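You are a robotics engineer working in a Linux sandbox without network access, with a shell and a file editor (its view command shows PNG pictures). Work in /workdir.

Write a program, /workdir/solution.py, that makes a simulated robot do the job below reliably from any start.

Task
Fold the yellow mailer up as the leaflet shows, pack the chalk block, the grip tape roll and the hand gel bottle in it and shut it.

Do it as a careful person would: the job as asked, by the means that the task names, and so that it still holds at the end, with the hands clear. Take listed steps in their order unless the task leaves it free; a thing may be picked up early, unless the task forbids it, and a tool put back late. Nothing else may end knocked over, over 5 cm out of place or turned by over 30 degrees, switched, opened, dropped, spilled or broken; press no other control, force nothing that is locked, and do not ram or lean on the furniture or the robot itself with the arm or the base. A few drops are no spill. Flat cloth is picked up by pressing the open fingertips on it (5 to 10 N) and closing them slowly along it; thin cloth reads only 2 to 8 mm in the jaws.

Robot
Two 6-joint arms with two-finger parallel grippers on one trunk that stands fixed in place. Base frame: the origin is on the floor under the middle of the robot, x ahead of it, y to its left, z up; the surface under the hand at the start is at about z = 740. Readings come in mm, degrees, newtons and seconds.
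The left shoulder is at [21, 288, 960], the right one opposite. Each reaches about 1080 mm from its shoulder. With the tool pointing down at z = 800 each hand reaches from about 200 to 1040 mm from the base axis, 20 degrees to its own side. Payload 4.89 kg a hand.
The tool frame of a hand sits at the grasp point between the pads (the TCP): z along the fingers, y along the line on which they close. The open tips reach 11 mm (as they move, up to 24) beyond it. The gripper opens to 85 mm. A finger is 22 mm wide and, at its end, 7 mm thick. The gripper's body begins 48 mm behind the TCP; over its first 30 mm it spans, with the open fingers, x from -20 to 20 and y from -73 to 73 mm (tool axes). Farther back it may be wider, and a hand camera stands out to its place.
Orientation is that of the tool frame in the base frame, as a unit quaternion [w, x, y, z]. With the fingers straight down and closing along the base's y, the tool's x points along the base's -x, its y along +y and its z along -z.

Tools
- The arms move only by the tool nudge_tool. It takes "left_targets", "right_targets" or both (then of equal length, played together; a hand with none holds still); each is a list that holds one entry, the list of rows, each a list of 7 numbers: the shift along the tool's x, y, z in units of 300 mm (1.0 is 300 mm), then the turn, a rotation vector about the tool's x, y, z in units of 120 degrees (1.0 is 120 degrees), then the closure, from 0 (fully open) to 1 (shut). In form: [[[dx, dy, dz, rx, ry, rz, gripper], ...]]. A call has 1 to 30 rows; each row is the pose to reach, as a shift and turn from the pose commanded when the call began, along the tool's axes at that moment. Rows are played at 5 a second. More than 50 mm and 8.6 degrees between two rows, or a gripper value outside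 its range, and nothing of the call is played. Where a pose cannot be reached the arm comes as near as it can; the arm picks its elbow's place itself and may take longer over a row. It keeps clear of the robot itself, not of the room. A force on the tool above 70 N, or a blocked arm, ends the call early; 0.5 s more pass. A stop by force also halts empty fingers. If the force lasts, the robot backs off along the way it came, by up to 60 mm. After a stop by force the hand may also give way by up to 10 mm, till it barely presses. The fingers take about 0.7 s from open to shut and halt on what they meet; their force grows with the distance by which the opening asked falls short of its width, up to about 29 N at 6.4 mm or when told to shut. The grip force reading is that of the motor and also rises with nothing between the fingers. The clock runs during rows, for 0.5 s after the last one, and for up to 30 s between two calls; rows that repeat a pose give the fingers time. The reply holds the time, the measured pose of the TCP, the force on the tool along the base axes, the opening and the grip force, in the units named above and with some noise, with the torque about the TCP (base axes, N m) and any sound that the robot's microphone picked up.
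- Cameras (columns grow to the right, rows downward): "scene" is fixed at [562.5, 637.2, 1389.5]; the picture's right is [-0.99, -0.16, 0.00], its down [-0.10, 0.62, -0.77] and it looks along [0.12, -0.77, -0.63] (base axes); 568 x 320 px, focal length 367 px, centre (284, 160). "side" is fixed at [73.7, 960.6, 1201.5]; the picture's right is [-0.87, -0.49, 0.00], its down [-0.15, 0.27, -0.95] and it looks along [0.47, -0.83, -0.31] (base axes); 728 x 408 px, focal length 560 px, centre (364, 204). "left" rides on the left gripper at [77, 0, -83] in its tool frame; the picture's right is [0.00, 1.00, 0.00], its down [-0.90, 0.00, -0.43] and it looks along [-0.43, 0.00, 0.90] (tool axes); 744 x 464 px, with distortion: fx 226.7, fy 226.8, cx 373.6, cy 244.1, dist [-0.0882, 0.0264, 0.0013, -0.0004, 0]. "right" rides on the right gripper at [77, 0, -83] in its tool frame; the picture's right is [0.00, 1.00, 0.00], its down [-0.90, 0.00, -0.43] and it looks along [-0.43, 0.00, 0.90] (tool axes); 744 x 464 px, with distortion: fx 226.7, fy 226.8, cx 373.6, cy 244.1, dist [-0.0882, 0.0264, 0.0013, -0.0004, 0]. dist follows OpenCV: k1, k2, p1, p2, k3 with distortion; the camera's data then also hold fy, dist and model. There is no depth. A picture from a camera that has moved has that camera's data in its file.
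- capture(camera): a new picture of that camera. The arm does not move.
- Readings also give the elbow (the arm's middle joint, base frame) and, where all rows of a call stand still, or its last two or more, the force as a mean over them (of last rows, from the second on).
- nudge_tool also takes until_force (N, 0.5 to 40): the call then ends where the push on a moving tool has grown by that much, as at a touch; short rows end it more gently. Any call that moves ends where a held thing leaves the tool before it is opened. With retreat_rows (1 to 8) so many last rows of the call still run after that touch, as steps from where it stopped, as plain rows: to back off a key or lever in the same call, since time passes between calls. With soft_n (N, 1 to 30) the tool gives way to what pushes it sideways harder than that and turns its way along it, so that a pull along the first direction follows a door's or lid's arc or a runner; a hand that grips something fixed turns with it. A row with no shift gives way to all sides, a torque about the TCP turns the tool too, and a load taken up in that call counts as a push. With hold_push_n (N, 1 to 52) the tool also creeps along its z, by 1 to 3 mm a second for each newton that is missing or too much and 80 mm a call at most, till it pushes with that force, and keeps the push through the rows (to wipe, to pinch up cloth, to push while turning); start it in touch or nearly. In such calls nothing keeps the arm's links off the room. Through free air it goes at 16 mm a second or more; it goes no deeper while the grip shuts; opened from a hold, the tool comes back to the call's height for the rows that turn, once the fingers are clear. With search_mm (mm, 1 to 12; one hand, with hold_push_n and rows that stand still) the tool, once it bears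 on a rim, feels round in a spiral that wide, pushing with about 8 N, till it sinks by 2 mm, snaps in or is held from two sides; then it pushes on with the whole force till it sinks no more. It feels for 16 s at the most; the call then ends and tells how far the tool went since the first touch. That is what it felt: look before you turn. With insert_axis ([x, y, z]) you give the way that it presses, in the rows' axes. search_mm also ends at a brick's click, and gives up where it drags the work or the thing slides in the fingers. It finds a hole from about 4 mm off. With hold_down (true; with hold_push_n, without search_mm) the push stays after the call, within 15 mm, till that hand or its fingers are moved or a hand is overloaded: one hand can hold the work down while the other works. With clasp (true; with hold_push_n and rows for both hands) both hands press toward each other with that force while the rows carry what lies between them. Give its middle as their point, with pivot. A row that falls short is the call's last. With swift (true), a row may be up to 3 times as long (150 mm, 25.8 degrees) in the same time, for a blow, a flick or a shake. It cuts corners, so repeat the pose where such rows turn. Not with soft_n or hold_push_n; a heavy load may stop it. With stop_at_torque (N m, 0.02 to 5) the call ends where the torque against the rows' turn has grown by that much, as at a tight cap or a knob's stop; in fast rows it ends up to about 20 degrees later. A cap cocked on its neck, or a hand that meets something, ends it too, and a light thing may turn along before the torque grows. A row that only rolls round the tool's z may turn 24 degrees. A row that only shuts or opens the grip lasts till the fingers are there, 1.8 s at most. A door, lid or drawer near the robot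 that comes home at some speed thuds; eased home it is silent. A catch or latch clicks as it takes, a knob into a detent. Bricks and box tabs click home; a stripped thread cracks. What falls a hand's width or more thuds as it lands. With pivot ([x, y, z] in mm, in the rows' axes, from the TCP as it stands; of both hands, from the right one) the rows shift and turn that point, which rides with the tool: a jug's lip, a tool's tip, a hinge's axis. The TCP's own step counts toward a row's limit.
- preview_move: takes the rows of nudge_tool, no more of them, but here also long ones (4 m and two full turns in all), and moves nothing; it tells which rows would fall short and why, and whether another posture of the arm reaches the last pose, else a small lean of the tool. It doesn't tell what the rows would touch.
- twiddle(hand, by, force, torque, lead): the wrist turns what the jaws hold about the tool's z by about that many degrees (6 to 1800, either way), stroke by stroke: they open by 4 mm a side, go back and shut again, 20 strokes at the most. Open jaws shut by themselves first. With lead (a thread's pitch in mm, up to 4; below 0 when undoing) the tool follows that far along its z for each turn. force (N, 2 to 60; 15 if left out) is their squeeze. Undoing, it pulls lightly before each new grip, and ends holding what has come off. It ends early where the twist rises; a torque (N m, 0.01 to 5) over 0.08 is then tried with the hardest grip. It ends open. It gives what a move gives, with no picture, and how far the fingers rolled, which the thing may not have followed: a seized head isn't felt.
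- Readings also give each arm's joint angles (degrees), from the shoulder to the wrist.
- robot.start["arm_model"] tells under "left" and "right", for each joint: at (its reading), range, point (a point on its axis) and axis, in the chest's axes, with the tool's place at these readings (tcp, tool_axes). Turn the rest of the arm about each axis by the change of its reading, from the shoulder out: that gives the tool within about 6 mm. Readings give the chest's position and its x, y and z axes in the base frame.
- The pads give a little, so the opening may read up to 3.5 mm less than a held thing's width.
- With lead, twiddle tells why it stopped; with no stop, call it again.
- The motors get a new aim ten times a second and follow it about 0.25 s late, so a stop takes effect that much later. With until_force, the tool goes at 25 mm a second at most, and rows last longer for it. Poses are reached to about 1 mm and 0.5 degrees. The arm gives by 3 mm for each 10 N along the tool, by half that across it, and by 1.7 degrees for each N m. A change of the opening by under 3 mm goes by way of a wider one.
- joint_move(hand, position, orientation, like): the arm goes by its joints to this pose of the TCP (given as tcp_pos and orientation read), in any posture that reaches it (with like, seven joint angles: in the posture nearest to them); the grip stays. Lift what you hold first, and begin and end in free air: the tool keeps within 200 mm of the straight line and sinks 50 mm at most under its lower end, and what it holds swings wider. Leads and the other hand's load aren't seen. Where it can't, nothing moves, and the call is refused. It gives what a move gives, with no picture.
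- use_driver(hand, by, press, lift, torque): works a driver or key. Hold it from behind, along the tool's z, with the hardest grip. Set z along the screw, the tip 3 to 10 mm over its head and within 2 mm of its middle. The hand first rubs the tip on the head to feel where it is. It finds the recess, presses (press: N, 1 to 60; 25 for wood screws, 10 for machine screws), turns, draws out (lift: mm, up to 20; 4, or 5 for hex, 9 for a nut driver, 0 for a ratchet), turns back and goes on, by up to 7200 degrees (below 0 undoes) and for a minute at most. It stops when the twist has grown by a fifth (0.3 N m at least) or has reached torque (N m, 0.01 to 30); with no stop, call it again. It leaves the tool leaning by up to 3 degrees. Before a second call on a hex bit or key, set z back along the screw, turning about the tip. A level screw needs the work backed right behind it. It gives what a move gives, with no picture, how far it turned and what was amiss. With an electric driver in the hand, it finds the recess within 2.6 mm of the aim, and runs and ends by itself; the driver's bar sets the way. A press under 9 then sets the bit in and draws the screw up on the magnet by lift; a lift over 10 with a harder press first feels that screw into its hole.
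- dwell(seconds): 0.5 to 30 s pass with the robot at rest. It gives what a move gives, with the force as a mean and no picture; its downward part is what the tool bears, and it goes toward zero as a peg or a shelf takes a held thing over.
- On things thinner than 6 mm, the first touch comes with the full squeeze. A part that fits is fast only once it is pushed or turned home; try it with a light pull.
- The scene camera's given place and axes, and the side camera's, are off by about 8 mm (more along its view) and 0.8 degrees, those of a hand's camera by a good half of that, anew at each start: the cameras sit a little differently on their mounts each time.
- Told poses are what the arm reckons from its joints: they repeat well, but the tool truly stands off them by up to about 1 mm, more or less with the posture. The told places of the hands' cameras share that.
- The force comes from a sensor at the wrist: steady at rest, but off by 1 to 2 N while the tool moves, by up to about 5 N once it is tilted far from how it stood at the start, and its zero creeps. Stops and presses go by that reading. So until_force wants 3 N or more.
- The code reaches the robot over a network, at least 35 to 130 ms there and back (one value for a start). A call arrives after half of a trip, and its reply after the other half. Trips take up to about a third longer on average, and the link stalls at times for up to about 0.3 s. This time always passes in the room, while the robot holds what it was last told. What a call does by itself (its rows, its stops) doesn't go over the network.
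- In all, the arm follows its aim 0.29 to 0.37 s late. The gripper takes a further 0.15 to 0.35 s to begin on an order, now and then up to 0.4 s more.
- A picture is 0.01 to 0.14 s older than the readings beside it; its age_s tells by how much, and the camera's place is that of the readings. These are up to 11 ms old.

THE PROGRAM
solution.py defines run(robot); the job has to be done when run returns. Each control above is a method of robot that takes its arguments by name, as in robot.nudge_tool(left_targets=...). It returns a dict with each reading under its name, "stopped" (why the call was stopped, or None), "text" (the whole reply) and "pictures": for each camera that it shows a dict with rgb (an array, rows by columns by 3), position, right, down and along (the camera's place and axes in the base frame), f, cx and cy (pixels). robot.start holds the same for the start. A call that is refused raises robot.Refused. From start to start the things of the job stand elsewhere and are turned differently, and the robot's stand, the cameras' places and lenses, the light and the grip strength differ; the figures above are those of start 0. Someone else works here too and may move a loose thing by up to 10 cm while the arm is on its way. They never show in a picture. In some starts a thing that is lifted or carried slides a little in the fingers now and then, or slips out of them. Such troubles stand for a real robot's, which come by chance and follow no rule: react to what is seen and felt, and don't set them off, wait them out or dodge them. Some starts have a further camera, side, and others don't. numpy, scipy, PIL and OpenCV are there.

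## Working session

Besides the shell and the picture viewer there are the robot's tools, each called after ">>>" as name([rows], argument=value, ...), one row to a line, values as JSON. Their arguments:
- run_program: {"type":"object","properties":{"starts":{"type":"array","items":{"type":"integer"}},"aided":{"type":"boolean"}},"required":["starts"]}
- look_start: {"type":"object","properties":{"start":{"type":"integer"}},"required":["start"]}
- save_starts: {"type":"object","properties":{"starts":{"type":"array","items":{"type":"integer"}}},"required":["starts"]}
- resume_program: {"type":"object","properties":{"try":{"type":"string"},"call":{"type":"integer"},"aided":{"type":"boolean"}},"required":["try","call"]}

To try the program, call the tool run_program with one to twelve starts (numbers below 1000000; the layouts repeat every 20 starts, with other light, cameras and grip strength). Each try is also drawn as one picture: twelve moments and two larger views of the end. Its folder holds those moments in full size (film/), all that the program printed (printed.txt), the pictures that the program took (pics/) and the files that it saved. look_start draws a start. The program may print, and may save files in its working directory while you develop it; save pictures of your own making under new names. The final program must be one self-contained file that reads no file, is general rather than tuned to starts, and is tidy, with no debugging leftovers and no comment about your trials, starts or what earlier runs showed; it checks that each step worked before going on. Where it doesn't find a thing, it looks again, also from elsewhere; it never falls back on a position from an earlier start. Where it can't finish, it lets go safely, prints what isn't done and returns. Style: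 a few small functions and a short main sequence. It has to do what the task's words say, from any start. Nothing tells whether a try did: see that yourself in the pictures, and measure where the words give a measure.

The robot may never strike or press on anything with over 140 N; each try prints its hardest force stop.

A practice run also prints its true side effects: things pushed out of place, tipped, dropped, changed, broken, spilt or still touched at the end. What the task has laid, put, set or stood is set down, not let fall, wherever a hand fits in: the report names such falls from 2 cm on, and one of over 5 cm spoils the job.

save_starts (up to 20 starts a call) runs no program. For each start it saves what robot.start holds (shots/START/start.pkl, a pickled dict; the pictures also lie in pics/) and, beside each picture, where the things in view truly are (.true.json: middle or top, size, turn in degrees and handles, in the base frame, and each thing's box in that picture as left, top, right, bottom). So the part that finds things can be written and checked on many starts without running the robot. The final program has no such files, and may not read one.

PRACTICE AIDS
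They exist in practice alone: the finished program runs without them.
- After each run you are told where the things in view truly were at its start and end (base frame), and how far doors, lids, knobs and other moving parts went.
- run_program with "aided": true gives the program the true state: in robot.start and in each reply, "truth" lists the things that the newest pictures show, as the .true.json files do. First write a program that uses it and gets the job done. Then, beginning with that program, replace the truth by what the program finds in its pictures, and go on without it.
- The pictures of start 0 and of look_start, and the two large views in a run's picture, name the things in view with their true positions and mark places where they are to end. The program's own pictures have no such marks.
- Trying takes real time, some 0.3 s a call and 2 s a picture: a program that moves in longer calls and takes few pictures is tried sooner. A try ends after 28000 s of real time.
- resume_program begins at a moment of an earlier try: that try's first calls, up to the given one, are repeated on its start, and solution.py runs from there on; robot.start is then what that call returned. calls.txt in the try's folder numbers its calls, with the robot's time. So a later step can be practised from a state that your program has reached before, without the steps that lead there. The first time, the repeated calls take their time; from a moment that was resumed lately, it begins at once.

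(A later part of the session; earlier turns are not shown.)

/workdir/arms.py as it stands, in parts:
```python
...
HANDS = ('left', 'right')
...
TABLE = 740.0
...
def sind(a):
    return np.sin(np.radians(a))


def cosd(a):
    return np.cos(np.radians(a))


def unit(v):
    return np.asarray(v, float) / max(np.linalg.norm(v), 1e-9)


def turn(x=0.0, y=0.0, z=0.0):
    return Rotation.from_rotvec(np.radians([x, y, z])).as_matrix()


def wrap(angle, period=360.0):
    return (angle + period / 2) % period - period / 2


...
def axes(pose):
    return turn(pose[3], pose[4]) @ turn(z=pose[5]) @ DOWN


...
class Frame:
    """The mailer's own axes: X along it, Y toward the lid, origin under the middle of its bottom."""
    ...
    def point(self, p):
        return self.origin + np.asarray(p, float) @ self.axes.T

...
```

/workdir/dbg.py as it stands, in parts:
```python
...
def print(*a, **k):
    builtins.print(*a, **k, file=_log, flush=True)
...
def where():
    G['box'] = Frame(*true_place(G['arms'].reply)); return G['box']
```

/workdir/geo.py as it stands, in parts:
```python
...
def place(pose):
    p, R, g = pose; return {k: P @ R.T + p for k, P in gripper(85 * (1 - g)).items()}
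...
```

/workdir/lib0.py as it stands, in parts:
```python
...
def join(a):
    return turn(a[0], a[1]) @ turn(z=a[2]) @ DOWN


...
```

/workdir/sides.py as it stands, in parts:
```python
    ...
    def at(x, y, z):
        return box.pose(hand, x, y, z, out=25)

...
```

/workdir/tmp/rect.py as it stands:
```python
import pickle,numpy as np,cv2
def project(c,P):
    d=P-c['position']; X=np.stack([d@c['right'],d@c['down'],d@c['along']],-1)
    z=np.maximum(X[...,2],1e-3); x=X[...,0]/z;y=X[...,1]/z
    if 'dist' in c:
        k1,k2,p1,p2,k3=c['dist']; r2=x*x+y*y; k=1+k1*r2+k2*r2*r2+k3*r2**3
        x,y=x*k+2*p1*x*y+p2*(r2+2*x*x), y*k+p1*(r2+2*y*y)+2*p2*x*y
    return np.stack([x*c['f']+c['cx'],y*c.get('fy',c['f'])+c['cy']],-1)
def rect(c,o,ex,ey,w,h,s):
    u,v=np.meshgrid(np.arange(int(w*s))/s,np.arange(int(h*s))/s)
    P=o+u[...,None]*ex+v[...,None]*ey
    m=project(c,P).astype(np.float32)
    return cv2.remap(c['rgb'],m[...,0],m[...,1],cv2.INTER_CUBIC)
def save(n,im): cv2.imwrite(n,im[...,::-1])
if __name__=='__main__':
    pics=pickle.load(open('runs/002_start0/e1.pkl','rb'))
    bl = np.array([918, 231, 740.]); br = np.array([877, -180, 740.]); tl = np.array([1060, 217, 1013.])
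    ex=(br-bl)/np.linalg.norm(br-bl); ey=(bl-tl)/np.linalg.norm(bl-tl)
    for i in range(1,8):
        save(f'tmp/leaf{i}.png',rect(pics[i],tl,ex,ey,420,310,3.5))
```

View /workdir/tmp/sheet.png

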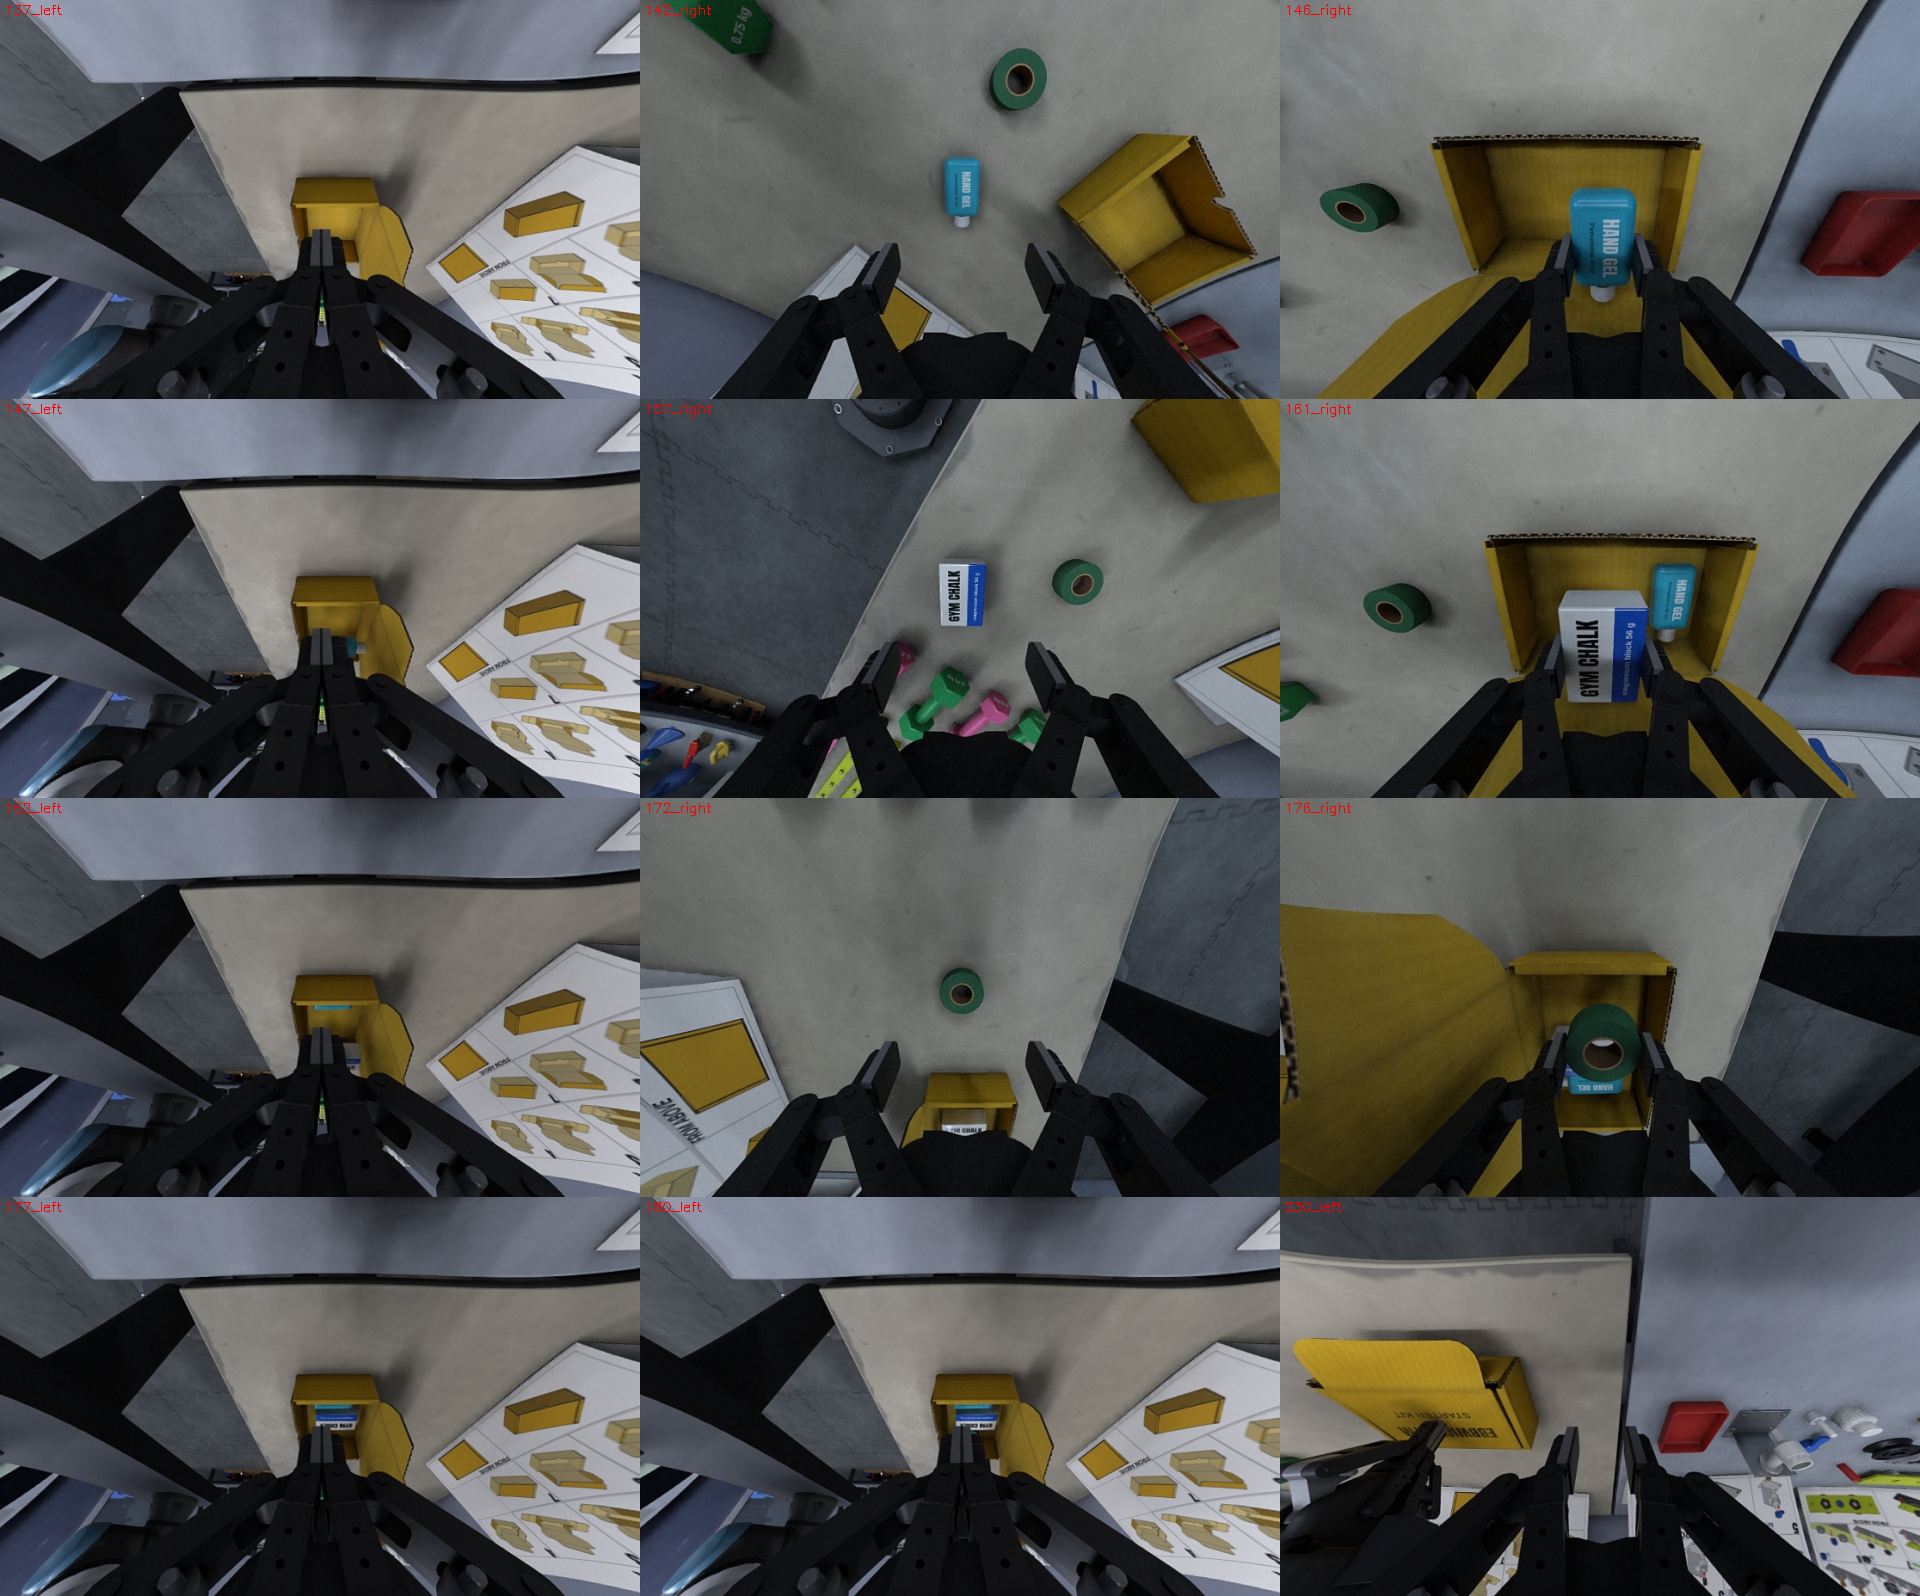

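```bash
cd /workdir; cat > tmp/c1.py <<'E'
import sys; sys.path.insert(0,'tmp')
from rect import *
import json
tiles=[]
for i in range(20):
    s=pickle.load(open(f'shots/{i}/start.pkl','rb')); c=s['pictures']['right']
    T={}
    for cam in ('scene','left','right','side'):
        for t in json.load(open(f'shots/{i}/pics/000_{cam}.true.json'))['things']: T.setdefault(t['name'],t)
    row=[]
    for n in ('hand gel bottle','chalk block','grip tape roll'):
        t=T[n]; a=np.radians(t['yaw']); ex=np.array([np.cos(a),np.sin(a),0]); ey=np.array([np.sin(a),-np.cos(a),0])
        o=np.array([*t['centre'][:2],t['foot_top_z'][1]])-60*ex-40*ey
        row.append(rect(c,o,ex,ey,120,80,1.3))
    tiles.append(np.hstack(row))
    print(i,{n[:5]:(round(T[n]['centre'][0]),round(T[n]['centre'][1]),round(T[n]['yaw'])) for n in ('hand gel bottle','chalk block','grip tape roll')})
save('tmp/sheet.png',np.vstack([np.hstack(tiles[k:k+4]) for k in range(0,20,4)]))
import glob
row=[]
for f,n,p in (('142','gel',(755,-178,43,762)),('157','chalk',(527,-310,124,770)),('172','tape',(633,-220,0,765))):
    c=json.load(open(f'runs/030_start18/pics/{f}_right.json')); c={k:(np.array(v) if isinstance(v,list) else v) for k,v in c.items()}; c['rgb']=cv2.imread(f'runs/030_start18/pics/{f}_right.png')[...,::-1].copy()
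    a=np.radians(p[2]); ex=np.array([np.cos(a),np.sin(a),0]); ey=np.array([np.sin(a),-np.cos(a),0])
    row.append(rect(c,np.array([p[0],p[1],p[3]])-60*ex-40*ey,ex,ey,120,80,5.2))
a=cv2.imread('tmp/sheet.png')[...,::-1]; save('tmp/sheet.png',np.vstack([a,np.hstack(row)]))
E
python3 tmp/c1.py
```

```text
0 {'hand ': (739, -265, 152), 'chalk': (600, -236, -159), 'grip ': (454, -252, 126)}
1 {'hand ': (921, -152, -154), 'chalk': (922, -264, -13), 'grip ': (711, -144, -121)}
2 {'hand ': (630, -189, -89), 'chalk': (816, -147, 84), 'grip ': (683, -44, -45)}
3 {'hand ': (682, -106, -77), 'chalk': (579, -207, 131), 'grip ': (814, -116, -34)}
4 {'hand ': (804, -195, 62), 'chalk': (645, -215, -115), 'grip ': (811, -24, -62)}
5 {'hand ': (888, 3, -40), 'chalk': (644, -88, -65), 'grip ': (768, -119, -16)}
6 {'hand ': (639, -203, 40), 'chalk': (656, -95, 155), 'grip ': (812, -188, 163)}
7 {'hand ': (858, -49, 30), 'chalk': (679, -101, -19), 'grip ': (877, -146, -88)}
8 {'hand ': (784, -107, -82), 'chalk': (615, -193, -151), 'grip ': (647, -72, -41)}
9 {'hand ': (897, -203, 165), 'chalk': (600, -215, 135), 'grip ': (724, -269, 72)}
10 {'hand ': (560, -152, -52), 'chalk': (684, -58, -162), 'grip ': (811, -66, -85)}
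11 {'hand ': (870, -125, -121), 'chalk': (555, -212, -133), 'grip ': (730, -186, -83)}
12 {'hand ': (950, -199, -48), 'chalk': (907, -31, 33), 'grip ': (799, -197, 82)}
13 {'hand ': (824, -198, 158), 'chalk': (694, -302, -5), 'grip ': (923, -282, -81)}
14 {'hand ': (554, -299, 38), 'chalk': (453, -217, 118), 'grip ': (781, -125, -128)}
15 {'hand ': (827, -229, -38), 'chalk': (923, -355, 84), 'grip ': (811, -356, 40)}
16 {'hand ': (683, -254, 128), 'chalk': (578, -194, -34), 'grip ': (786, -278, -42)}
17 {'hand ': (855, -244, -176), 'chalk': (670, -273, -99), 'grip ': (1002, -115, 145)}
18 {'hand ': (755, -178, 43), 'chalk': (527, -310, 124), 'grip ': (633, -220, -27)}
19 {'hand ': (831, -114, -8), 'chalk': (589, -209, 42), 'grip ': (752, -199, 11)}
```

View /workdir/tmp/sheet.png

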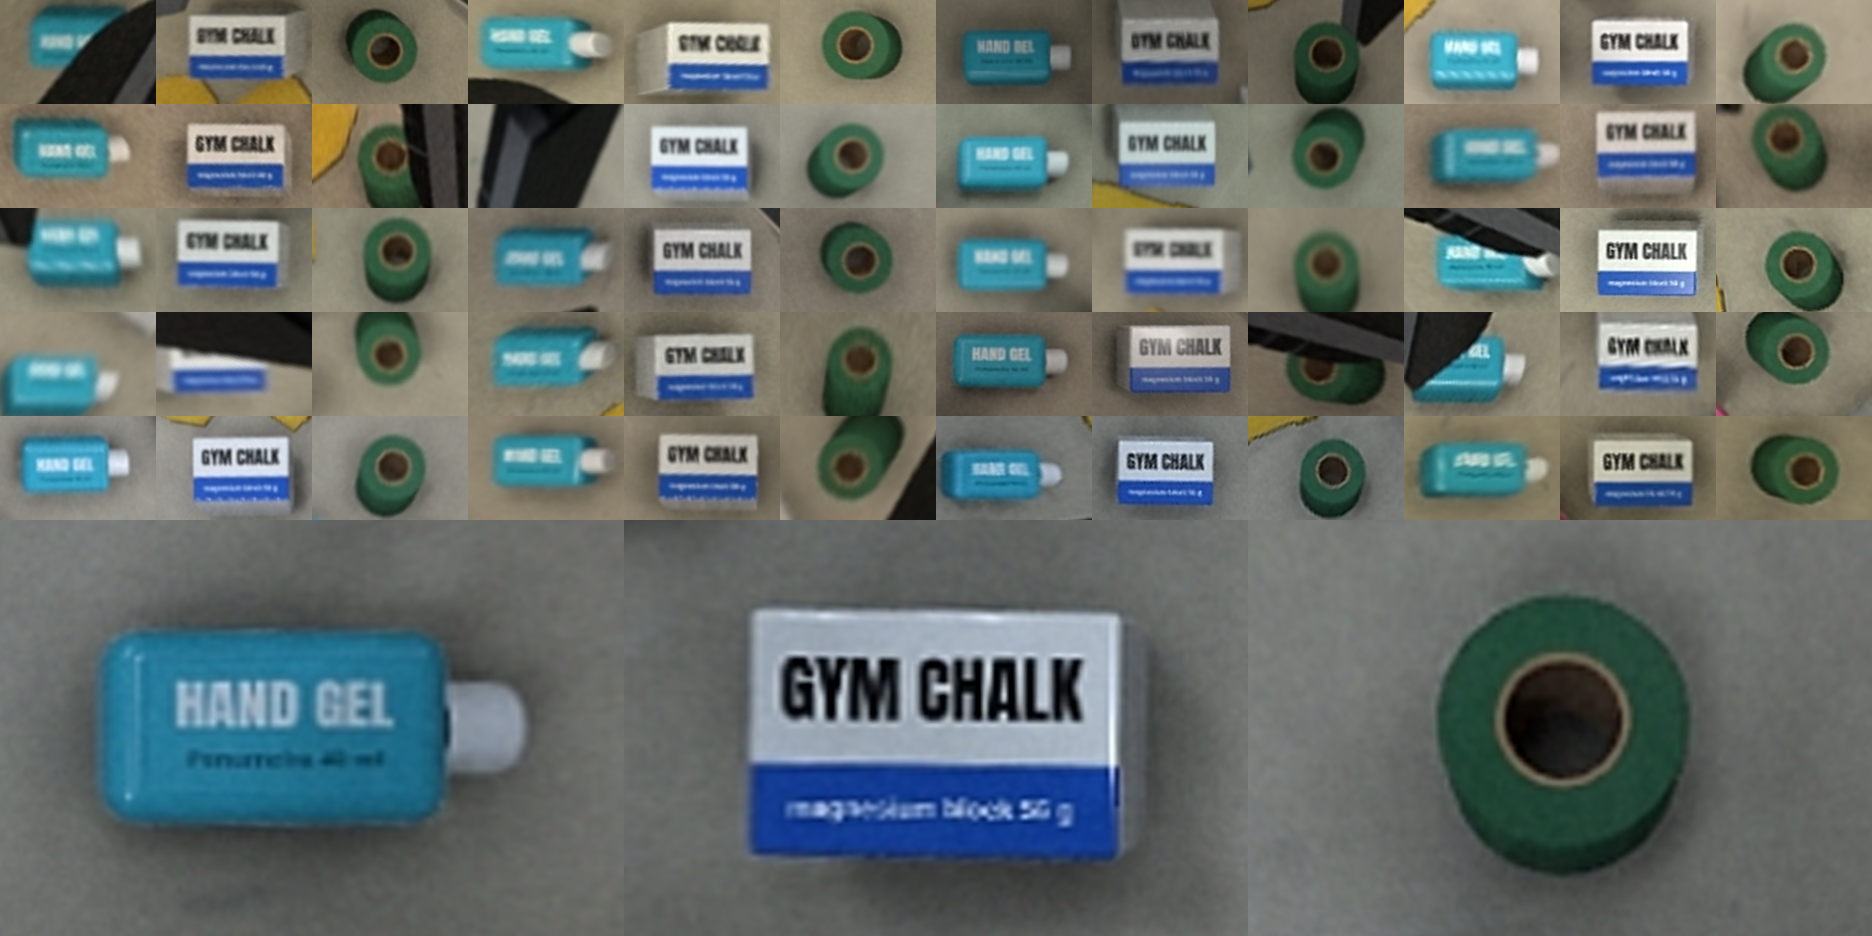

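```bash
cd /workdir; cat > see.py <<'E'


# ---------------------------------------------------------------- seeing
class View:
    """A hand camera's picture. `camera` holds the error of its mount and the colour that it gives to the table."""

    def __init__(self, picture, camera):
        self.picture, self.camera = picture, camera
        self.axes = np.array([picture['right'], picture['down'], picture['along']])

    def project(self, points, mount=None):
        mount = self.camera['mount'] if mount is None else mount
        p = self.picture
        local = ((points - p['position']) @ self.axes.T - mount[:3]) @ turn(*mount[3:])
        depth = np.maximum(local[..., 2], 5.0)
        x, y = local[..., 0] / depth, local[..., 1] / depth
        k1, k2, p1, p2, k3 = p.get('dist', [0] * 5)
        r2 = np.minimum(x * x + y * y, 9.0)
        gain = 1 + k1 * r2 + k2 * r2 ** 2 + k3 * r2 ** 3
        return np.stack([(x * gain + 2 * p1 * x * y + p2 * (r2 + 2 * x * x)) * p['f'] + p['cx'] - 0.5,
                         (y * gain + p1 * (r2 + 2 * y * y) + 2 * p2 * x * y) * p.get('fy', p['f']) + p['cy'] - 0.5], -1)

    def colours(self, points):
        """Red, green and blue at a grid of points, with the table as 1; 0 outside the picture."""
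        pixels = self.project(points).astype(np.float32)
        rgb = cv2.remap(self.picture['rgb'].astype(np.float32), pixels, None, cv2.INTER_LINEAR)
        return np.moveaxis(rgb / self.camera['table'], -1, 0)


def grid(x, y, z, step):
    """Points of a level patch that spans the ranges x and y."""
    xs, ys = np.meshgrid(np.arange(*x, step), np.arange(*y, step), indexing='ij')
    return np.stack([xs, ys, np.full(xs.shape, TABLE + z)], -1).astype(float)


def yellow(r, g, b):
    return (b < 0.62 * np.minimum(r, g)) & (r > 0.8 * g) & (r < 1.6 * g) & (g > 0.15)


def outline(corners, z):
    """Points along a line that runs anticlockwise round the mailer's right half, and along its mirror image, with their normals."""
    points, normals = [], []
    for a, b in zip(np.array(corners[:-1], float), np.array(corners[1:], float)):
        length = np.linalg.norm(b - a)
        if length > 9:
            n = int(length / 4)
            points += [[*p, z] for p in np.linspace(a, b, n + 2)[1:-1]]
            normals += [[(b - a)[1] / length, (a - b)[0] / length, 0]] * n
    return np.array([np.vstack([v, np.array(v) * [-1, 1, 1]]) for v in (points, normals)])


PANEL = [(105, -60.5), (153, -60.5), (160, -57), (214, -54), (214, 54), (160, 57), (153, 60.5), (105, 60.5)]
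BLANK = outline([(13, -114), (94.8, -114), (95, -111.5), (123, -109.5), (149, -96), (149, -65), *PANEL[1:-1], (149, 65), (149, 96), (123, 109.5),
                 (119, 114), (113, 120), (108, 127), (118, 141), (132, 166), (132, 205), (86.5, 221), (83, 229), (83, 258), (77, 272), (64, 277), (0, 277)], 2.8)
PANELS = outline(PANEL, 2.8)
FOOT = outline([(0, -60.4), (96, -60.4), (99.7, -58), (99.7, 60)], 0.5)


def search_outline(views, shape, x, y, yaws, step=4):
    """The place [x, y, yaw] within the ranges at which the shape has yellow on its inner side only."""
    reach = int(np.abs(shape[0]).max() / step) + 5
    patch = grid((x[0] - reach * step, x[1] + reach * step), (y[0] - reach * step, y[1] + reach * step), shape[0, 0, 2], step)
    seen = 0
    for view in views:
        r, g, b = view.colours(patch)
        seen = seen + np.where(yellow(r, g, b), 1.0, -1.0 * (g > 0.3)).astype(np.float32)
    best = []
    for yaw in yaws:
        pattern = np.zeros((2 * reach + 1, 2 * reach + 1), np.float32)
        for distance in (-12, -6, 6, 12):
            cells = np.rint((shape[0] + distance * shape[1]) @ turn(z=yaw).T / step).astype(int) + reach
            np.add.at(pattern, (cells[:, 0], cells[:, 1]), -np.sign(distance))
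        score = cv2.matchTemplate(seen, pattern, cv2.TM_CCORR)
        i, j = np.unravel_index(score.argmax(), score.shape)
        best.append((score[i, j], *patch[i + reach, j + reach, :2], yaw))
    return np.array(max(best)[1:])


def edges(view, shape, box, reach):
    """The points of the shape near which the yellow ends, with the pixels where it does and the way across the edge there."""
    points, normals = box.point(shape[0]), shape[1] @ box.axes.T
    offsets = np.arange(-reach - 3, reach + 3.1, 0.5)
    r, g, b = view.colours(points[:, None] + offsets[:, None] * normals[:, None])
    fall = np.maximum(-np.gradient((r + g) / 2 - b, axis=1), 0)
    is_yellow = yellow(r, g, b)
    ends = is_yellow[:, :-12] & ~is_yellow[:, 12:] & (g[:, 12:] > 0.02)
    peak = (fall[:, 6:-6] * ends).argmax(1) + 6
    weight = fall ** 2 * (np.abs(np.arange(len(offsets)) - peak[:, None]) <= 5)
    found = points + ((weight @ offsets) / (weight.sum(1) + 1e-9))[:, None] * normals
    pixels = view.project(found)
    way = view.project(found + np.cross([0, 0, 1], normals)) - pixels
    across = way[:, ::-1] * [1, -1] / np.maximum(np.linalg.norm(way, axis=1), 1e-9)[:, None]
    good = ends.any(1)
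    return shape[0][good], pixels[good], across[good]


def fit_outline(views, shape, place, cameras=()):
    """Refines the mailer's place, and the mounts of the given cameras; also tells which of the shape's points agree."""
    def errors(values):
        box = Frame(*values[:3])
        mounts = {id(camera): values[3 + 6 * k:9 + 6 * k] for k, camera in enumerate(cameras)}
        return np.concatenate([((view.project(box.point(points), mounts.get(id(view.camera))) - pixels) * across).sum(1)
                               for view, (points, pixels, across) in zip(views, found)])

    values = np.concatenate([place, *(camera['mount'] for camera in cameras)])
    firmness = np.r_[0.02, 0.02, 0.05, np.tile([0.1] * 3 + [0.4] * 3, len(cameras))]
    prior = np.r_[place, np.zeros(6 * len(cameras))]
    for reach in (14, 8, 4, 3):
        found = [edges(view, shape, Frame(*values[:3]), reach) for view in views]
        values = least_squares(lambda v: np.r_[errors(v), firmness * (v - prior)], values, loss='cauchy', f_scale=reach / 6).x
        for k, camera in enumerate(cameras):
            camera['mount'] = values[3 + 6 * k:9 + 6 * k]
    return values[:3], np.vstack([points for points, _, _ in found])[np.abs(errors(values)) < 1.0]
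E
cat > tmp/p0.py <<'E'
import pickle, json, sys, glob, time
exec(open('arms.py').read()+open('see.py').read())
np.set_printoptions(suppress=True,precision=2,linewidth=170)
def truth(i):
    T={}
    for cam in ('scene','left','right','side'):
        for t in json.load(open(f'shots/{i}/pics/000_{cam}.true.json'))['things']: T.setdefault(t['name'],t)
    return T
def load(f):
    c=json.load(open(f[:-4]+'.json')); c={k:(np.array(v) if isinstance(v,list) else v) for k,v in c.items()}; c['rgb']=cv2.imread(f)[...,::-1].copy(); return c
def cam(): return dict(mount=np.zeros(6),table=np.full(3,128.))
def save(n,im): cv2.imwrite(n,np.ascontiguousarray(im[...,::-1]))
def top(v,P): return np.clip(np.moveaxis(v.colours(P),0,-1)*128,0,255).astype(np.uint8)
E
cat > tmp/p1.py <<'E'
exec(open('tmp/p0.py').read())
for i in range(20):
    s=pickle.load(open(f'shots/{i}/start.pkl','rb')); C={h:cam() for h in HANDS}; V=[View(s['pictures'][h],C[h]) for h in HANDS]
    t=time.time(); p=search_outline(V,BLANK,(400,950),(-200,400),range(-180,180,3)); t1=time.time()-t
    q,good=fit_outline(V[:1],BLANK,p,[C['left']]); m=truth(i)['yellow mailer']
    print(i,p,q-[*m['centre'][:2],m['yaw']],len(good),len(BLANK[0]),C['left']['mount'],round(t1,1),round(time.time()-t-t1,1))
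pics=pickle.load(open('runs/002_start0/e1.pkl','rb')); c=cam(); V=[View(p,c) for p in pics[8:15]]
print([ (v.picture['position'].round(), v.axes[0].round(1)) for v in V])
q,good=fit_outline(V,BLANK,np.array([641,-12,57.]),[c]); print(q,len(good),c)
E
python3 tmp/p1.py
```

```text
0 [640. -16.  57.] [ 2.15 -3.83  0.35] 314 338 [-0.   -1.44  4.72 -0.55  0.08  0.07] 0.3 0.0
1 [760. 120. -57.] [ 0.22  6.26 -0.01] 304 338 [-0.17  1.08 -2.5  -0.03  0.58  0.26] 0.3 0.0
2 [544. 184. -99.] [-0.42 -0.24 -0.41] 314 338 [-0.15  0.95 -2.87 -0.22  0.55  0.29] 0.2 0.0
3 [788. 152.  63.] [-1.85 -1.97 -0.06] 324 338 [-0.04 -1.26  5.72 -0.08 -0.07 -0.02] 0.3 0.0
4 [628. 132. -81.] [-3.3  -3.75 -1.05] 289 338 [ 0.07 -0.89  2.54 -0.2   0.01 -0.03] 0.3 0.0
5 [732. 236. -84.] [ 0.2  -6.52 -0.68] 302 338 [ 0.1   0.99 -6.77 -0.16  0.34  0.14] 0.3 0.0
6 [832. 112.  48.] [-0.08 -0.63 -0.33] 314 338 [-0.05 -0.97  3.43 -0.01  0.24  0.12] 0.3 0.0
7 [780. 252. -66.] [-0.67  5.25  0.69] 287 338 [ 0.1  -0.88  3.94  0.55  0.19  0.02] 0.3 0.0
8 [532. 140. -99.] [-1.93 -6.06 -0.5 ] 321 338 [ 0.19  0.25 -0.44 -0.42 -0.31 -0.15] 0.3 0.0
9 [ 668.   84. -117.] [ 5.32  0.8  -0.26] 300 338 [ 0.05  0.61 -2.03  0.03 -0.16 -0.08] 0.3 0.0
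10 [ 560.  192. -111.] [4.94 2.83 0.26] 322 338 [ 0.    1.02 -5.06 -0.43 -0.42 -0.17] 0.3 0.0
11 [616.  80. -75.] [-4.99 -0.21  0.34] 316 338 [-0.15 -0.99  7.76 -0.08  0.35  0.18] 0.3 0.0
12 [756. 132. -75.] [ 2.11  2.47 -0.5 ] 307 338 [-0.1   0.83 -6.94 -0.33  0.5   0.25] 0.3 0.0
13 [728.  64. -75.] [-3.65  2.95  0.18] 295 338 [-0.04 -0.76  2.43  0.25  0.06  0.01] 0.3 0.0
14 [552.  12. -75.] [-0.29 -1.38 -0.19] 335 338 [-0.03 -0.08  0.38  0.33  0.3   0.13] 0.3 0.0
15 [648. -20. -72.] [ 4.02 -0.48  0.07] 334 338 [-0.25  1.16 -4.85  0.06  0.58  0.29] 0.3 0.0
16 [620.  36. -72.] [-4.69  1.21 -0.33] 317 338 [-0.24 -1.07  6.73 -0.03  0.32  0.17] 0.3 0.0
17 [736.  28. -78.] [ 0.02  3.64 -0.6 ] 307 338 [-0.15 -0.98  7.25  0.41  0.1   0.05] 0.3 0.0
18 [628.  52. -96.] [-0.61 -0.99  0.4 ] 301 338 [-0.12 -0.03  0.02 -0.28  0.09  0.09] 0.3 0.0
19 [ 692.  160. -105.] [ 6.21 -1.49 -0.67] 303 338 [-0.06 -1.24  6.24 -0.08  0.36  0.16] 0.3 0.0
[(array([ 612.,  107., 1057.]), array([ 0.,  1., -0.])), (array([533., 137., 987.]), array([ 0.,  1., -0.])), (array([633.,  67., 958.]), array([ 0.,  1., -0.])), (array([673., 157., 937.]), array([ 0.,  1., -0.])), (array([552., -33., 937.]), array([ 0.,  1., -0.])), (array([533., 207., 937.]), array([ 0.,  1., -0.])), (array([443., 137., 936.]), array([ 0.,  1., -0.]))]
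[642.57 -13.46  57.57] 1138 {'mount': array([ 1.07, -0.48,  3.23, -0.38,  0.24, -0.09]), 'table': array([128., 128., 128.])}
```

```bash
cd /workdir; cat >> see.py <<'E'


def balance(view, box):
    """Takes the colour of the table round the flat blank as the camera's unit."""
    around = view.colours(box.point(BLANK[0] + 25 * BLANK[1])[None])[:, 0].T
    around = around[(around[:, 1] > 0.6 * np.percentile(around[:, 1], 80)) & ~yellow(*around.T)]
    view.camera['table'] = view.camera['table'] * np.median(around, axis=0)


def table_edges(views, place):
    """Where the table ends toward the robot (x) and on the left (y)."""
    def sharpest(patch, axis, sign):
        steps = [np.median(sign * np.gradient(view.colours(patch)[0], axis=axis), axis=1 - axis) for view in views]
        return patch[(slice(None), 0, 0) if axis == 0 else (0, slice(None), 1)][np.sum(steps, axis=0).argmax()]

    x, y = place[:2]
    front = sharpest(grid((x - 400, x - 50), (y - 250, y + 100), 0, 1), 0, 1)
    return front, sharpest(grid((front + 10, front + 250), (y + 100, y + 450), 0, 1), 1, -1)


def block(x, y, z, corner=0.0):
    return np.array([(a - np.sign(a) * corner * (k != 0), b - np.sign(b) * corner * (k != 1), c)
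                     for a in x for b in y for c in z for k in (0, 1)], float)


# colour: its test; solid: the part that has this colour; print: a patch [x, y, z] that has more contrast than its mirror image
LOOKS = {
    'hand gel bottle': dict(colour=lambda r, g, b: (r < 0.55 * g) & (b > 1.1 * g) & (b < 1.75 * g),
                            solid=np.vstack([block((-42, 25), (-20, 20), (3, 19), 4)]), mark=(34, 0, 14), middle=(-8.5, 0)),
    'chalk block': dict(colour=lambda r, g, b: (r < 0.75 * g) & (b > 1.75 * g),
                        solid=block((-37, 37), (-25, -6), (30,)), mark=(0, 9, 30), middle=(0, -15.5)),
    'grip tape roll': dict(colour=lambda r, g, b: (r < 0.62 * g) & (b < 1.1 * g),
                           solid=np.array([(25.5 * cosd(a), 25.5 * sind(a), z) for a in range(0, 360, 15) for z in (1, 25)]), mark=None, middle=(0, 0))}
E
cat > tmp/p2.py <<'E'
exec(open('tmp/p0.py').read())
E=[385,585,432,480,477,535,535,535,432,540,390,430,588,530,385,540,428,590,436.5,488]
S={k:[] for k in ('gel','blue','tape','bell','yel')}
for i in range(20):
    s=pickle.load(open(f'shots/{i}/start.pkl','rb')); C={h:cam() for h in HANDS}; V=[View(s['pictures'][h],C[h]) for h in HANDS]
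    p=search_outline(V,BLANK,(400,950),(-200,400),range(-180,180,3))
    for v in V: balance(v,Frame(*p))
    q,good=fit_outline(V,BLANK,p,list(C.values())); T=truth(i); m=T['yellow mailer']
    e=table_edges(V,q)
    print(i,q-[*m['centre'][:2],m['yaw']],len(good),e,e[0]-E[i],C['left']['table'],C['right']['table'], [(n[:4],round(T[n]['centre'][0]-e[0]),round(T[n]['centre'][1])) for n in LOOKS])
    for v in V:
      for k,n,pts in (('gel','hand gel bottle',[(x,-8,22) for x in (-30,-15,0,15)]),('blue','chalk block',[(x,-11,30) for x in (-30,-15,0,15,30)]),('tape','grip tape roll',[(18*cosd(a),18*sind(a),25) for a in range(0,360,45)])):
        t=T[n]; c=np.median(v.colours(Frame(*t['centre'][:2],t['yaw']).point(pts)[None])[:,0],axis=1)
        if c.max()>.2: S[k].append(c)
      S['yel'].append(np.median(v.colours(Frame(*q).point(BLANK[0]-10*BLANK[1])[None])[:,0],axis=1))
for k,c in S.items():
    if c: c=np.array(c); print(k,'r/g',np.percentile(c[:,0]/c[:,1],[0,10,50,90,100]),'b/g',np.percentile(c[:,2]/c[:,1],[0,10,50,90,100]),'g',np.percentile(c[:,1],[0,10,50,90,100]))
E
python3 tmp/p2.py
```

```text
0 [ 2.96 -4.27  0.62] 547 (np.float64(389.9574658058632), np.float64(243.7288336091915)) 4.957465805863194 [145.83 135.89 112.13] [136.82 126.5  104.24] [('hand', 349, -265), ('chal', 210, -236), ('grip', 64, -252)]
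1 [1.6  5.25 0.09] 560 (np.float64(589.5982634994988), np.float64(353.2493210834445)) 4.598263499498785 [161.11 146.98 120.39] [158.46 147.44 120.27] [('hand', 331, -152), ('chal', 332, -264), ('grip', 121, -144)]
2 [-0.78 -0.97 -0.5 ] 546 (np.float64(435.22131898422754), np.float64(397.0324331357595)) 3.221318984227537 [132.8  126.19 111.45] [107.26 101.43  87.  ] [('hand', 195, -189), ('chal', 381, -147), ('grip', 248, -44)]
3 [ 0.06 -1.28  0.34] 613 (np.float64(488.0573110448896), np.float64(395.715216038987)) 8.057311044889616 [189.23 182.92 156.45] [175.06 164.98 144.43] [('hand', 194, -106), ('chal', 91, -207), ('grip', 326, -116)]
4 [ 1.63 -4.55 -0.07] 595 (np.float64(487.6310814266935), np.float64(343.45138344303183)) 10.631081426693527 [126.22 115.83  99.34] [149.18 132.38 110.45] [('hand', 316, -195), ('chal', 157, -215), ('grip', 323, -24)]
5 [ 0.7  -3.58 -0.51] 512 (np.float64(536.7042944587427), np.float64(445.4189863139253)) 1.7042944587426518 [171.7  168.21 155.25] [158.13 156.   143.61] [('hand', 351, 3), ('chal', 107, -88), ('grip', 231, -119)]
6 [-1.67 -0.72 -0.42] 535 (np.float64(533.333313058584), np.float64(398.28276375306893)) -1.6666869414159464 [153.47 145.92 122.74] [132.83 135.94 120.05] [('hand', 106, -203), ('chal', 123, -95), ('grip', 279, -188)]
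7 [-0.73  2.44  0.79] 527 (np.float64(538.2685413001232), np.float64(450.43937251482726)) 3.268541300123161 [134.37 123.3  105.  ] [146.43 131.4  110.7 ] [('hand', 320, -49), ('chal', 141, -101), ('grip', 339, -146)]
8 [-0.29 -4.98 -0.52] 625 (np.float64(358.71482766209954), np.float64(394.0237120509482)) -73.28517233790046 [133.8  129.27 113.11] [137.84 132.52 113.88] [('hand', 425, -107), ('chal', 256, -193), ('grip', 288, -72)]
9 [ 2.12 -0.91 -0.87] 635 (np.float64(538.1245473149487), np.float64(297.09089558012124)) -1.8754526850513003 [129.4  137.11 133.01] [133.39 126.27 112.13] [('hand', 359, -203), ('chal', 62, -215), ('grip', 186, -269)]
10 [ 2.91 -0.41 -0.01] 606 (np.float64(388.9122156067531), np.float64(448.5936707066006)) -1.0877843932469204 [157.79 149.27 131.22] [148.06 141.62 123.78] [('hand', 171, -152), ('chal', 295, -58), ('grip', 422, -66)]
11 [-3.83 -4.56  0.22] 558 (np.float64(433.17088416593526), np.float64(295.4354537754798)) 3.170884165935263 [147.87 137.51 115.12] [159.12 154.09 130.88] [('hand', 437, -125), ('chal', 122, -212), ('grip', 297, -186)]
12 [ 2.15  0.03 -0.24] 540 (np.float64(588.1495868558889), np.float64(398.03096963599467)) 0.149586855888856 [123.94 129.88 117.79] [153.41 146.52 127.78] [('hand', 362, -199), ('chal', 319, -31), ('grip', 211, -197)]
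13 [-2.17  1.67  0.61] 497 (np.float64(533.8328701831632), np.float64(299.67160759103615)) 3.832870183163209 [128.19 120.08  99.97] [139.69 132.83 112.9 ] [('hand', 290, -198), ('chal', 160, -302), ('grip', 389, -282)]
14 [ 0.73 -2.18 -0.01] 574 (np.float64(386.72577587916373), np.float64(296.81690164171914)) 1.7257758791637343 [142.47 128.26 107.45] [113.17 103.54  88.25] [('hand', 167, -299), ('chal', 66, -217), ('grip', 394, -125)]
15 [ 0.89 -0.74 -0.69] 582 (np.float64(535.8921048773194), np.float64(247.25735645139196)) -4.107895122680588 [152.4  149.21 133.27] [141.57 135.2  117.48] [('hand', 291, -229), ('chal', 387, -355), ('grip', 275, -356)]
16 [-1.79  0.94  0.21] 592 (np.float64(436.20981603922826), np.float64(298.93722897217015)) 8.209816039228258 [177.95 164.51 142.17] [147.94 146.   138.09] [('hand', 247, -254), ('chal', 142, -194), ('grip', 350, -278)]
17 [ 0.32  0.66 -0.41] 561 (np.float64(585.318683644038), np.float64(298.6559895770778)) -4.681316355962053 [146.47 134.73 114.14] [144.12 133.8  113.84] [('hand', 270, -244), ('chal', 85, -273), ('grip', 417, -115)]
18 [-0.09 -0.18  0.23] 630 (np.float64(435.9091226040857), np.float64(247.82134822798045)) -0.5908773959142763 [122.4  118.29 114.62] [115.51 117.76 114.8 ] [('hand', 319, -178), ('chal', 91, -310), ('grip', 197, -220)]
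19 [ 4.53 -2.36 -0.71] 589 (np.float64(489.52830050652085), np.float64(395.6362397884988)) 1.52830050652085 [119.77 113.15  92.37] [143.73 134.2  106.33] [('hand', 341, -114), ('chal', 99, -209), ('grip', 262, -199)]
gel r/g [0.24 0.28 0.32 0.39 0.93] b/g [1.12 1.27 1.3  1.33 1.34] g [0.29 0.95 1.07 1.11 1.19]
blue r/g [0.38 0.41 0.57 0.69 0.72] b/g [1.74 1.77 2.11 2.39 2.48] g [0.46 0.5  0.63 0.91 0.97]
tape r/g [0.51 0.53 0.58 0.68 0.79] b/g [0.76 0.77 0.8  0.83 0.93] g [0.31 0.6  0.64 0.67 0.73]
yel r/g [1.15 1.16 1.17 1.17 1.18] b/g [0.34 0.35 0.37 0.39 0.41] g [0.85 0.98 1.02 1.04 1.06]
```

```bash
cd /workdir; python3 - <<'E'
s=open('see.py').read()
s=s[:s.index('def block(')]
s+='''def block(xs, ys, zs, chamfer=0.0):
    return np.array([(x - np.sign(x) * chamfer * k, y - np.sign(y) * chamfer * (1 - k), z) for x in xs for y in ys for z in zs for k in (0, 1)])


# size; colour: a test; solid: the corners of the part that has this colour; white: a white spot beside that part
LOOKS = {
    'hand gel bottle': dict(size=(85, 40, 22), colour=lambda r, g, b: (r < 0.62 * g) & (b > 1.05 * g) & (b < 1.6 * g),
                            solid=block((-42, 25), (-20, 20), (4, 19), 3.5), white=(34, 0, 17)),
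    'chalk block': dict(size=(75, 50, 30), colour=lambda r, g, b: (r < 0.9 * g) & (b > 1.5 * g),
                        solid=block((-37, 37), (-25, -6), (30,)), white=(0, 20, 30)),
    'grip tape roll': dict(size=(51, 51, 25), colour=lambda r, g, b: (r < 0.76 * g) & (b > 0.62 * g) & (b < 1.05 * g),
                           solid=np.array([(25.5 * cosd(a), 25.5 * sind(a), z) for a in range(0, 360, 15) for z in (1, 25)]), white=None)}
WAYS = np.array([(cosd(a), sind(a)) for a in range(0, 360, 10)]).T


def fit_item(view, looks, blob, floor):
    """Lays the item's coloured part, as the camera would see it, over the points of a blob: (misfit, [x, y, yaw])."""
    eye = view.picture['position'] + view.camera['mount'][:3] @ view.axes
    extent = (blob[:, :2] @ WAYS).max(0)

    def errors(v):
        rays = Frame(*v[:3]).point(looks['solid'] + [0, 0, floor]) - eye
        return ((eye + rays * (blob[0, 2] - eye[2]) / rays[:, 2:])[:, :2] @ WAYS).max(0) + v[3] - extent

    def whiteness(v):
        spot = grid((-3, 4), (-3, 4), floor - TABLE, 2) + looks['white']
        return view.colours(Frame(*v[:3]).point(spot))[2].mean()

    long = np.linalg.eigh(np.cov(blob[:, :2].T))[1][:, 1]
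    yaws = np.degrees(np.arctan2(long[1], long[0])) + np.array([0, 180] if looks['white'] else [0])
    fits = [least_squares(errors, [*blob[:, :2].mean(0), yaw, 0], diff_step=1e-4) for yaw in yaws]
    fit = max(fits, key=lambda f: whiteness(f.x)) if looks['white'] else fits[0]
    return np.sqrt(np.mean(fit.fun ** 2)) + abs(fit.x[3]) / 2, fit.x[:3]


def spot_item(views, name, x, y, floor=0.0):
    """The item's place [x, y, yaw] within these ranges, lying `floor` mm over the table; None if no view shows it whole."""
    looks, fits = LOOKS[name], [(3.0, None)]
    patch = grid(x, y, floor + looks['size'][2], 1.0)
    for view in views:
        r, g, b = view.colours(patch)
        mask = cv2.morphologyEx((looks['colour'](r, g, b) & (g > 0.22)).astype(np.uint8), cv2.MORPH_OPEN, np.ones((3, 3)))
        count, labels, stats, _ = cv2.connectedComponentsWithStats(cv2.morphologyEx(mask, cv2.MORPH_CLOSE, np.ones((5, 5))))
        fits += [fit_item(view, looks, patch[labels == k], floor) for k in range(1, count) if 700 < stats[k, 4] < 5000]
    return min(fits, key=lambda fit: fit[0])[1]
'''
open('see.py','w').write(s)
E
cat > tmp/p3.py <<'E'
exec(open('tmp/p0.py').read())
fi=fit_item
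def fit_item(*a):
    r=fi(*a); L.append(round(r[0],1)); return r
for i in range(20):
    s=pickle.load(open(f'shots/{i}/start.pkl','rb')); C={h:cam() for h in HANDS}; V=[View(s['pictures'][h],C[h]) for h in HANDS]
    p=search_outline(V,BLANK,(400,950),(-200,400),range(-180,180,3))
    for v in V: balance(v,Frame(*p))
    q,good=fit_outline(V,BLANK,p,list(C.values())); T=truth(i); m=T['yellow mailer']; out=[]; t=time.time()
    for n in LOOKS:
        L=[]; r=spot_item(V,n,(350,1100),(-600,200))
        out.append('%s %s'%(None if r is None else np.r_[r[:2]-T[n]['centre'][:2],wrap(r[2]-T[n]['yaw'])].round(0),[float(x) for x in sorted(L)]))
    print(i,' | '.join(out),round(time.time()-t,1))
E
python3 tmp/p3.py
```

```text
0 [ 3. -4.  0.] [2.9, 6.2] | [ 4. -4. -1.] [1.5, 1.9] | [  4.  -2. -66.] [1.6, 2.6, 8.0, 10.3, 32.4] 0.4
1 [2. 7. 0.] [1.8, 9.3] | [ 1.  8. -0.] [1.5, 2.3] | [  3.   7. 174.] [0.9, 2.6, 7.0, 10.0, 10.4, 15.5, 16.8, 17.6] 0.4
2 [-0. -1.  1.] [1.4, 1.5] | [ 0. -1. -0.] [1.6, 2.3] | [   1.    2. -105.] [1.8, 2.2, 10.3, 13.0, 14.3] 0.3
3 [ 2. -3.  0.] [1.7, 1.8] | [  25.   20. -179.] [1.2, 1.6] | [   4.   -1. -137.] [1.4, 2.5, 5.3, 7.8, 15.9, 19.7] 0.4
4 [ 3. -1.  1.] [1.8, 2.4] | [ 2. -2. -0.] [1.3] | [  1.  -0. 108.] [2.9, 3.5, 7.1, 19.2, 19.9] 0.3
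5 [ 1. -5. -1.] [2.5] | [ 1. -3. -0.] [1.2, 1.9] | [   2.   -2. -144.] [1.3, 2.2, 4.1, 19.6, 20.5] 0.3
6 [-1.  0.  0.] [1.4, 1.6] | [-2. -1. -1.] [1.3, 1.6] | [  -0.    0. -118.] [1.3, 1.3, 6.4, 7.8, 18.1, 20.0, 31.7, 32.0] 0.4
7 [2. 6. 0.] [1.7, 2.1] | [2. 4. 1.] [1.2, 1.8] | [  3.   6. -67.] [1.4, 3.0, 8.3, 9.6, 10.0, 11.3, 31.2, 31.5] 0.4
8 [ 0. -4. -1.] [1.8, 1.8] | [-1. -3. -1.] [1.4, 1.5] | [-0. -3. 94.] [1.3, 1.9, 7.1, 10.0, 14.0, 19.6, 31.4] 0.4
9 [ 0. -0. -2.] [2.0, 3.2] | [ 2.  0. -1.] [1.3, 1.7] | [  2.  -0. 138.] [1.1, 1.7, 6.4, 9.3, 10.6, 19.6, 21.1, 30.8] 0.4
10 [ 1. -1. -1.] [1.4, 1.4] | [-0.  1. -1.] [1.5, 1.7] | [  1.  -1. -85.] [2.0, 2.1, 6.9, 7.2, 8.0, 11.0, 19.1, 31.8] 0.4
11 None [5.5] | [-4. -2. -0.] [1.4, 1.7] | [ -3.  -2. 128.] [0.9, 2.3, 5.4, 6.8, 7.9, 14.0, 19.9, 20.9] 0.4
12 [ 4.  0. -1.] [2.3, 10.0] | [  19.  -25. -179.] [2.3] | [ 3.  1. 97.] [1.6, 2.2, 4.6, 6.9, 9.8, 12.6, 17.5, 19.4] 0.4
13 [ 1.  4. -1.] [2.0, 2.3] | [2. 2. 1.] [1.2] | [   3.    5. -100.] [1.5, 3.5, 4.5, 18.1, 19.8] 0.3
14 [ 1. -0. -1.] [0.9, 1.7] | [-0. -1.  0.] [1.1, 1.2] | None [4.4, 6.6, 10.5, 10.7, 12.5, 20.1, 24.1] 0.3
15 None [4.9, 7.1] | [-2. -2. -0.] [1.7, 6.9] | [ -2.  -0. 146.] [0.7, 2.6, 6.3, 8.0, 8.2, 19.2, 20.0, 20.3, 23.9] 0.3
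16 [0. 4. 0.] [1.8, 2.2] | [1. 2. 0.] [1.4, 2.0] | [   2.    3. -116.] [1.2, 2.1, 6.1, 18.6, 19.8] 0.3
17 [-0.  1. -0.] [1.5, 1.8] | [ 0.  2. -0.] [1.1, 1.2] | [ 2.  0. 55.] [1.8, 8.1, 9.4, 13.3, 19.3, 19.6] 0.4
18 [1. 2. 1.] [1.5, 1.6] | [-0.  3.  0.] [1.2, 1.3] | [ 1.  1. 80.] [0.7, 2.2, 7.6, 8.2, 31.3, 31.6] 0.4
19 [ 6. -1. -1.] [1.7, 2.1] | [ 3. -0.  0.] [1.3, 1.5] | [  5.  -1. 169.] [1.1, 2.7, 5.6, 13.1, 15.5, 18.0, 20.6] 0.5
```

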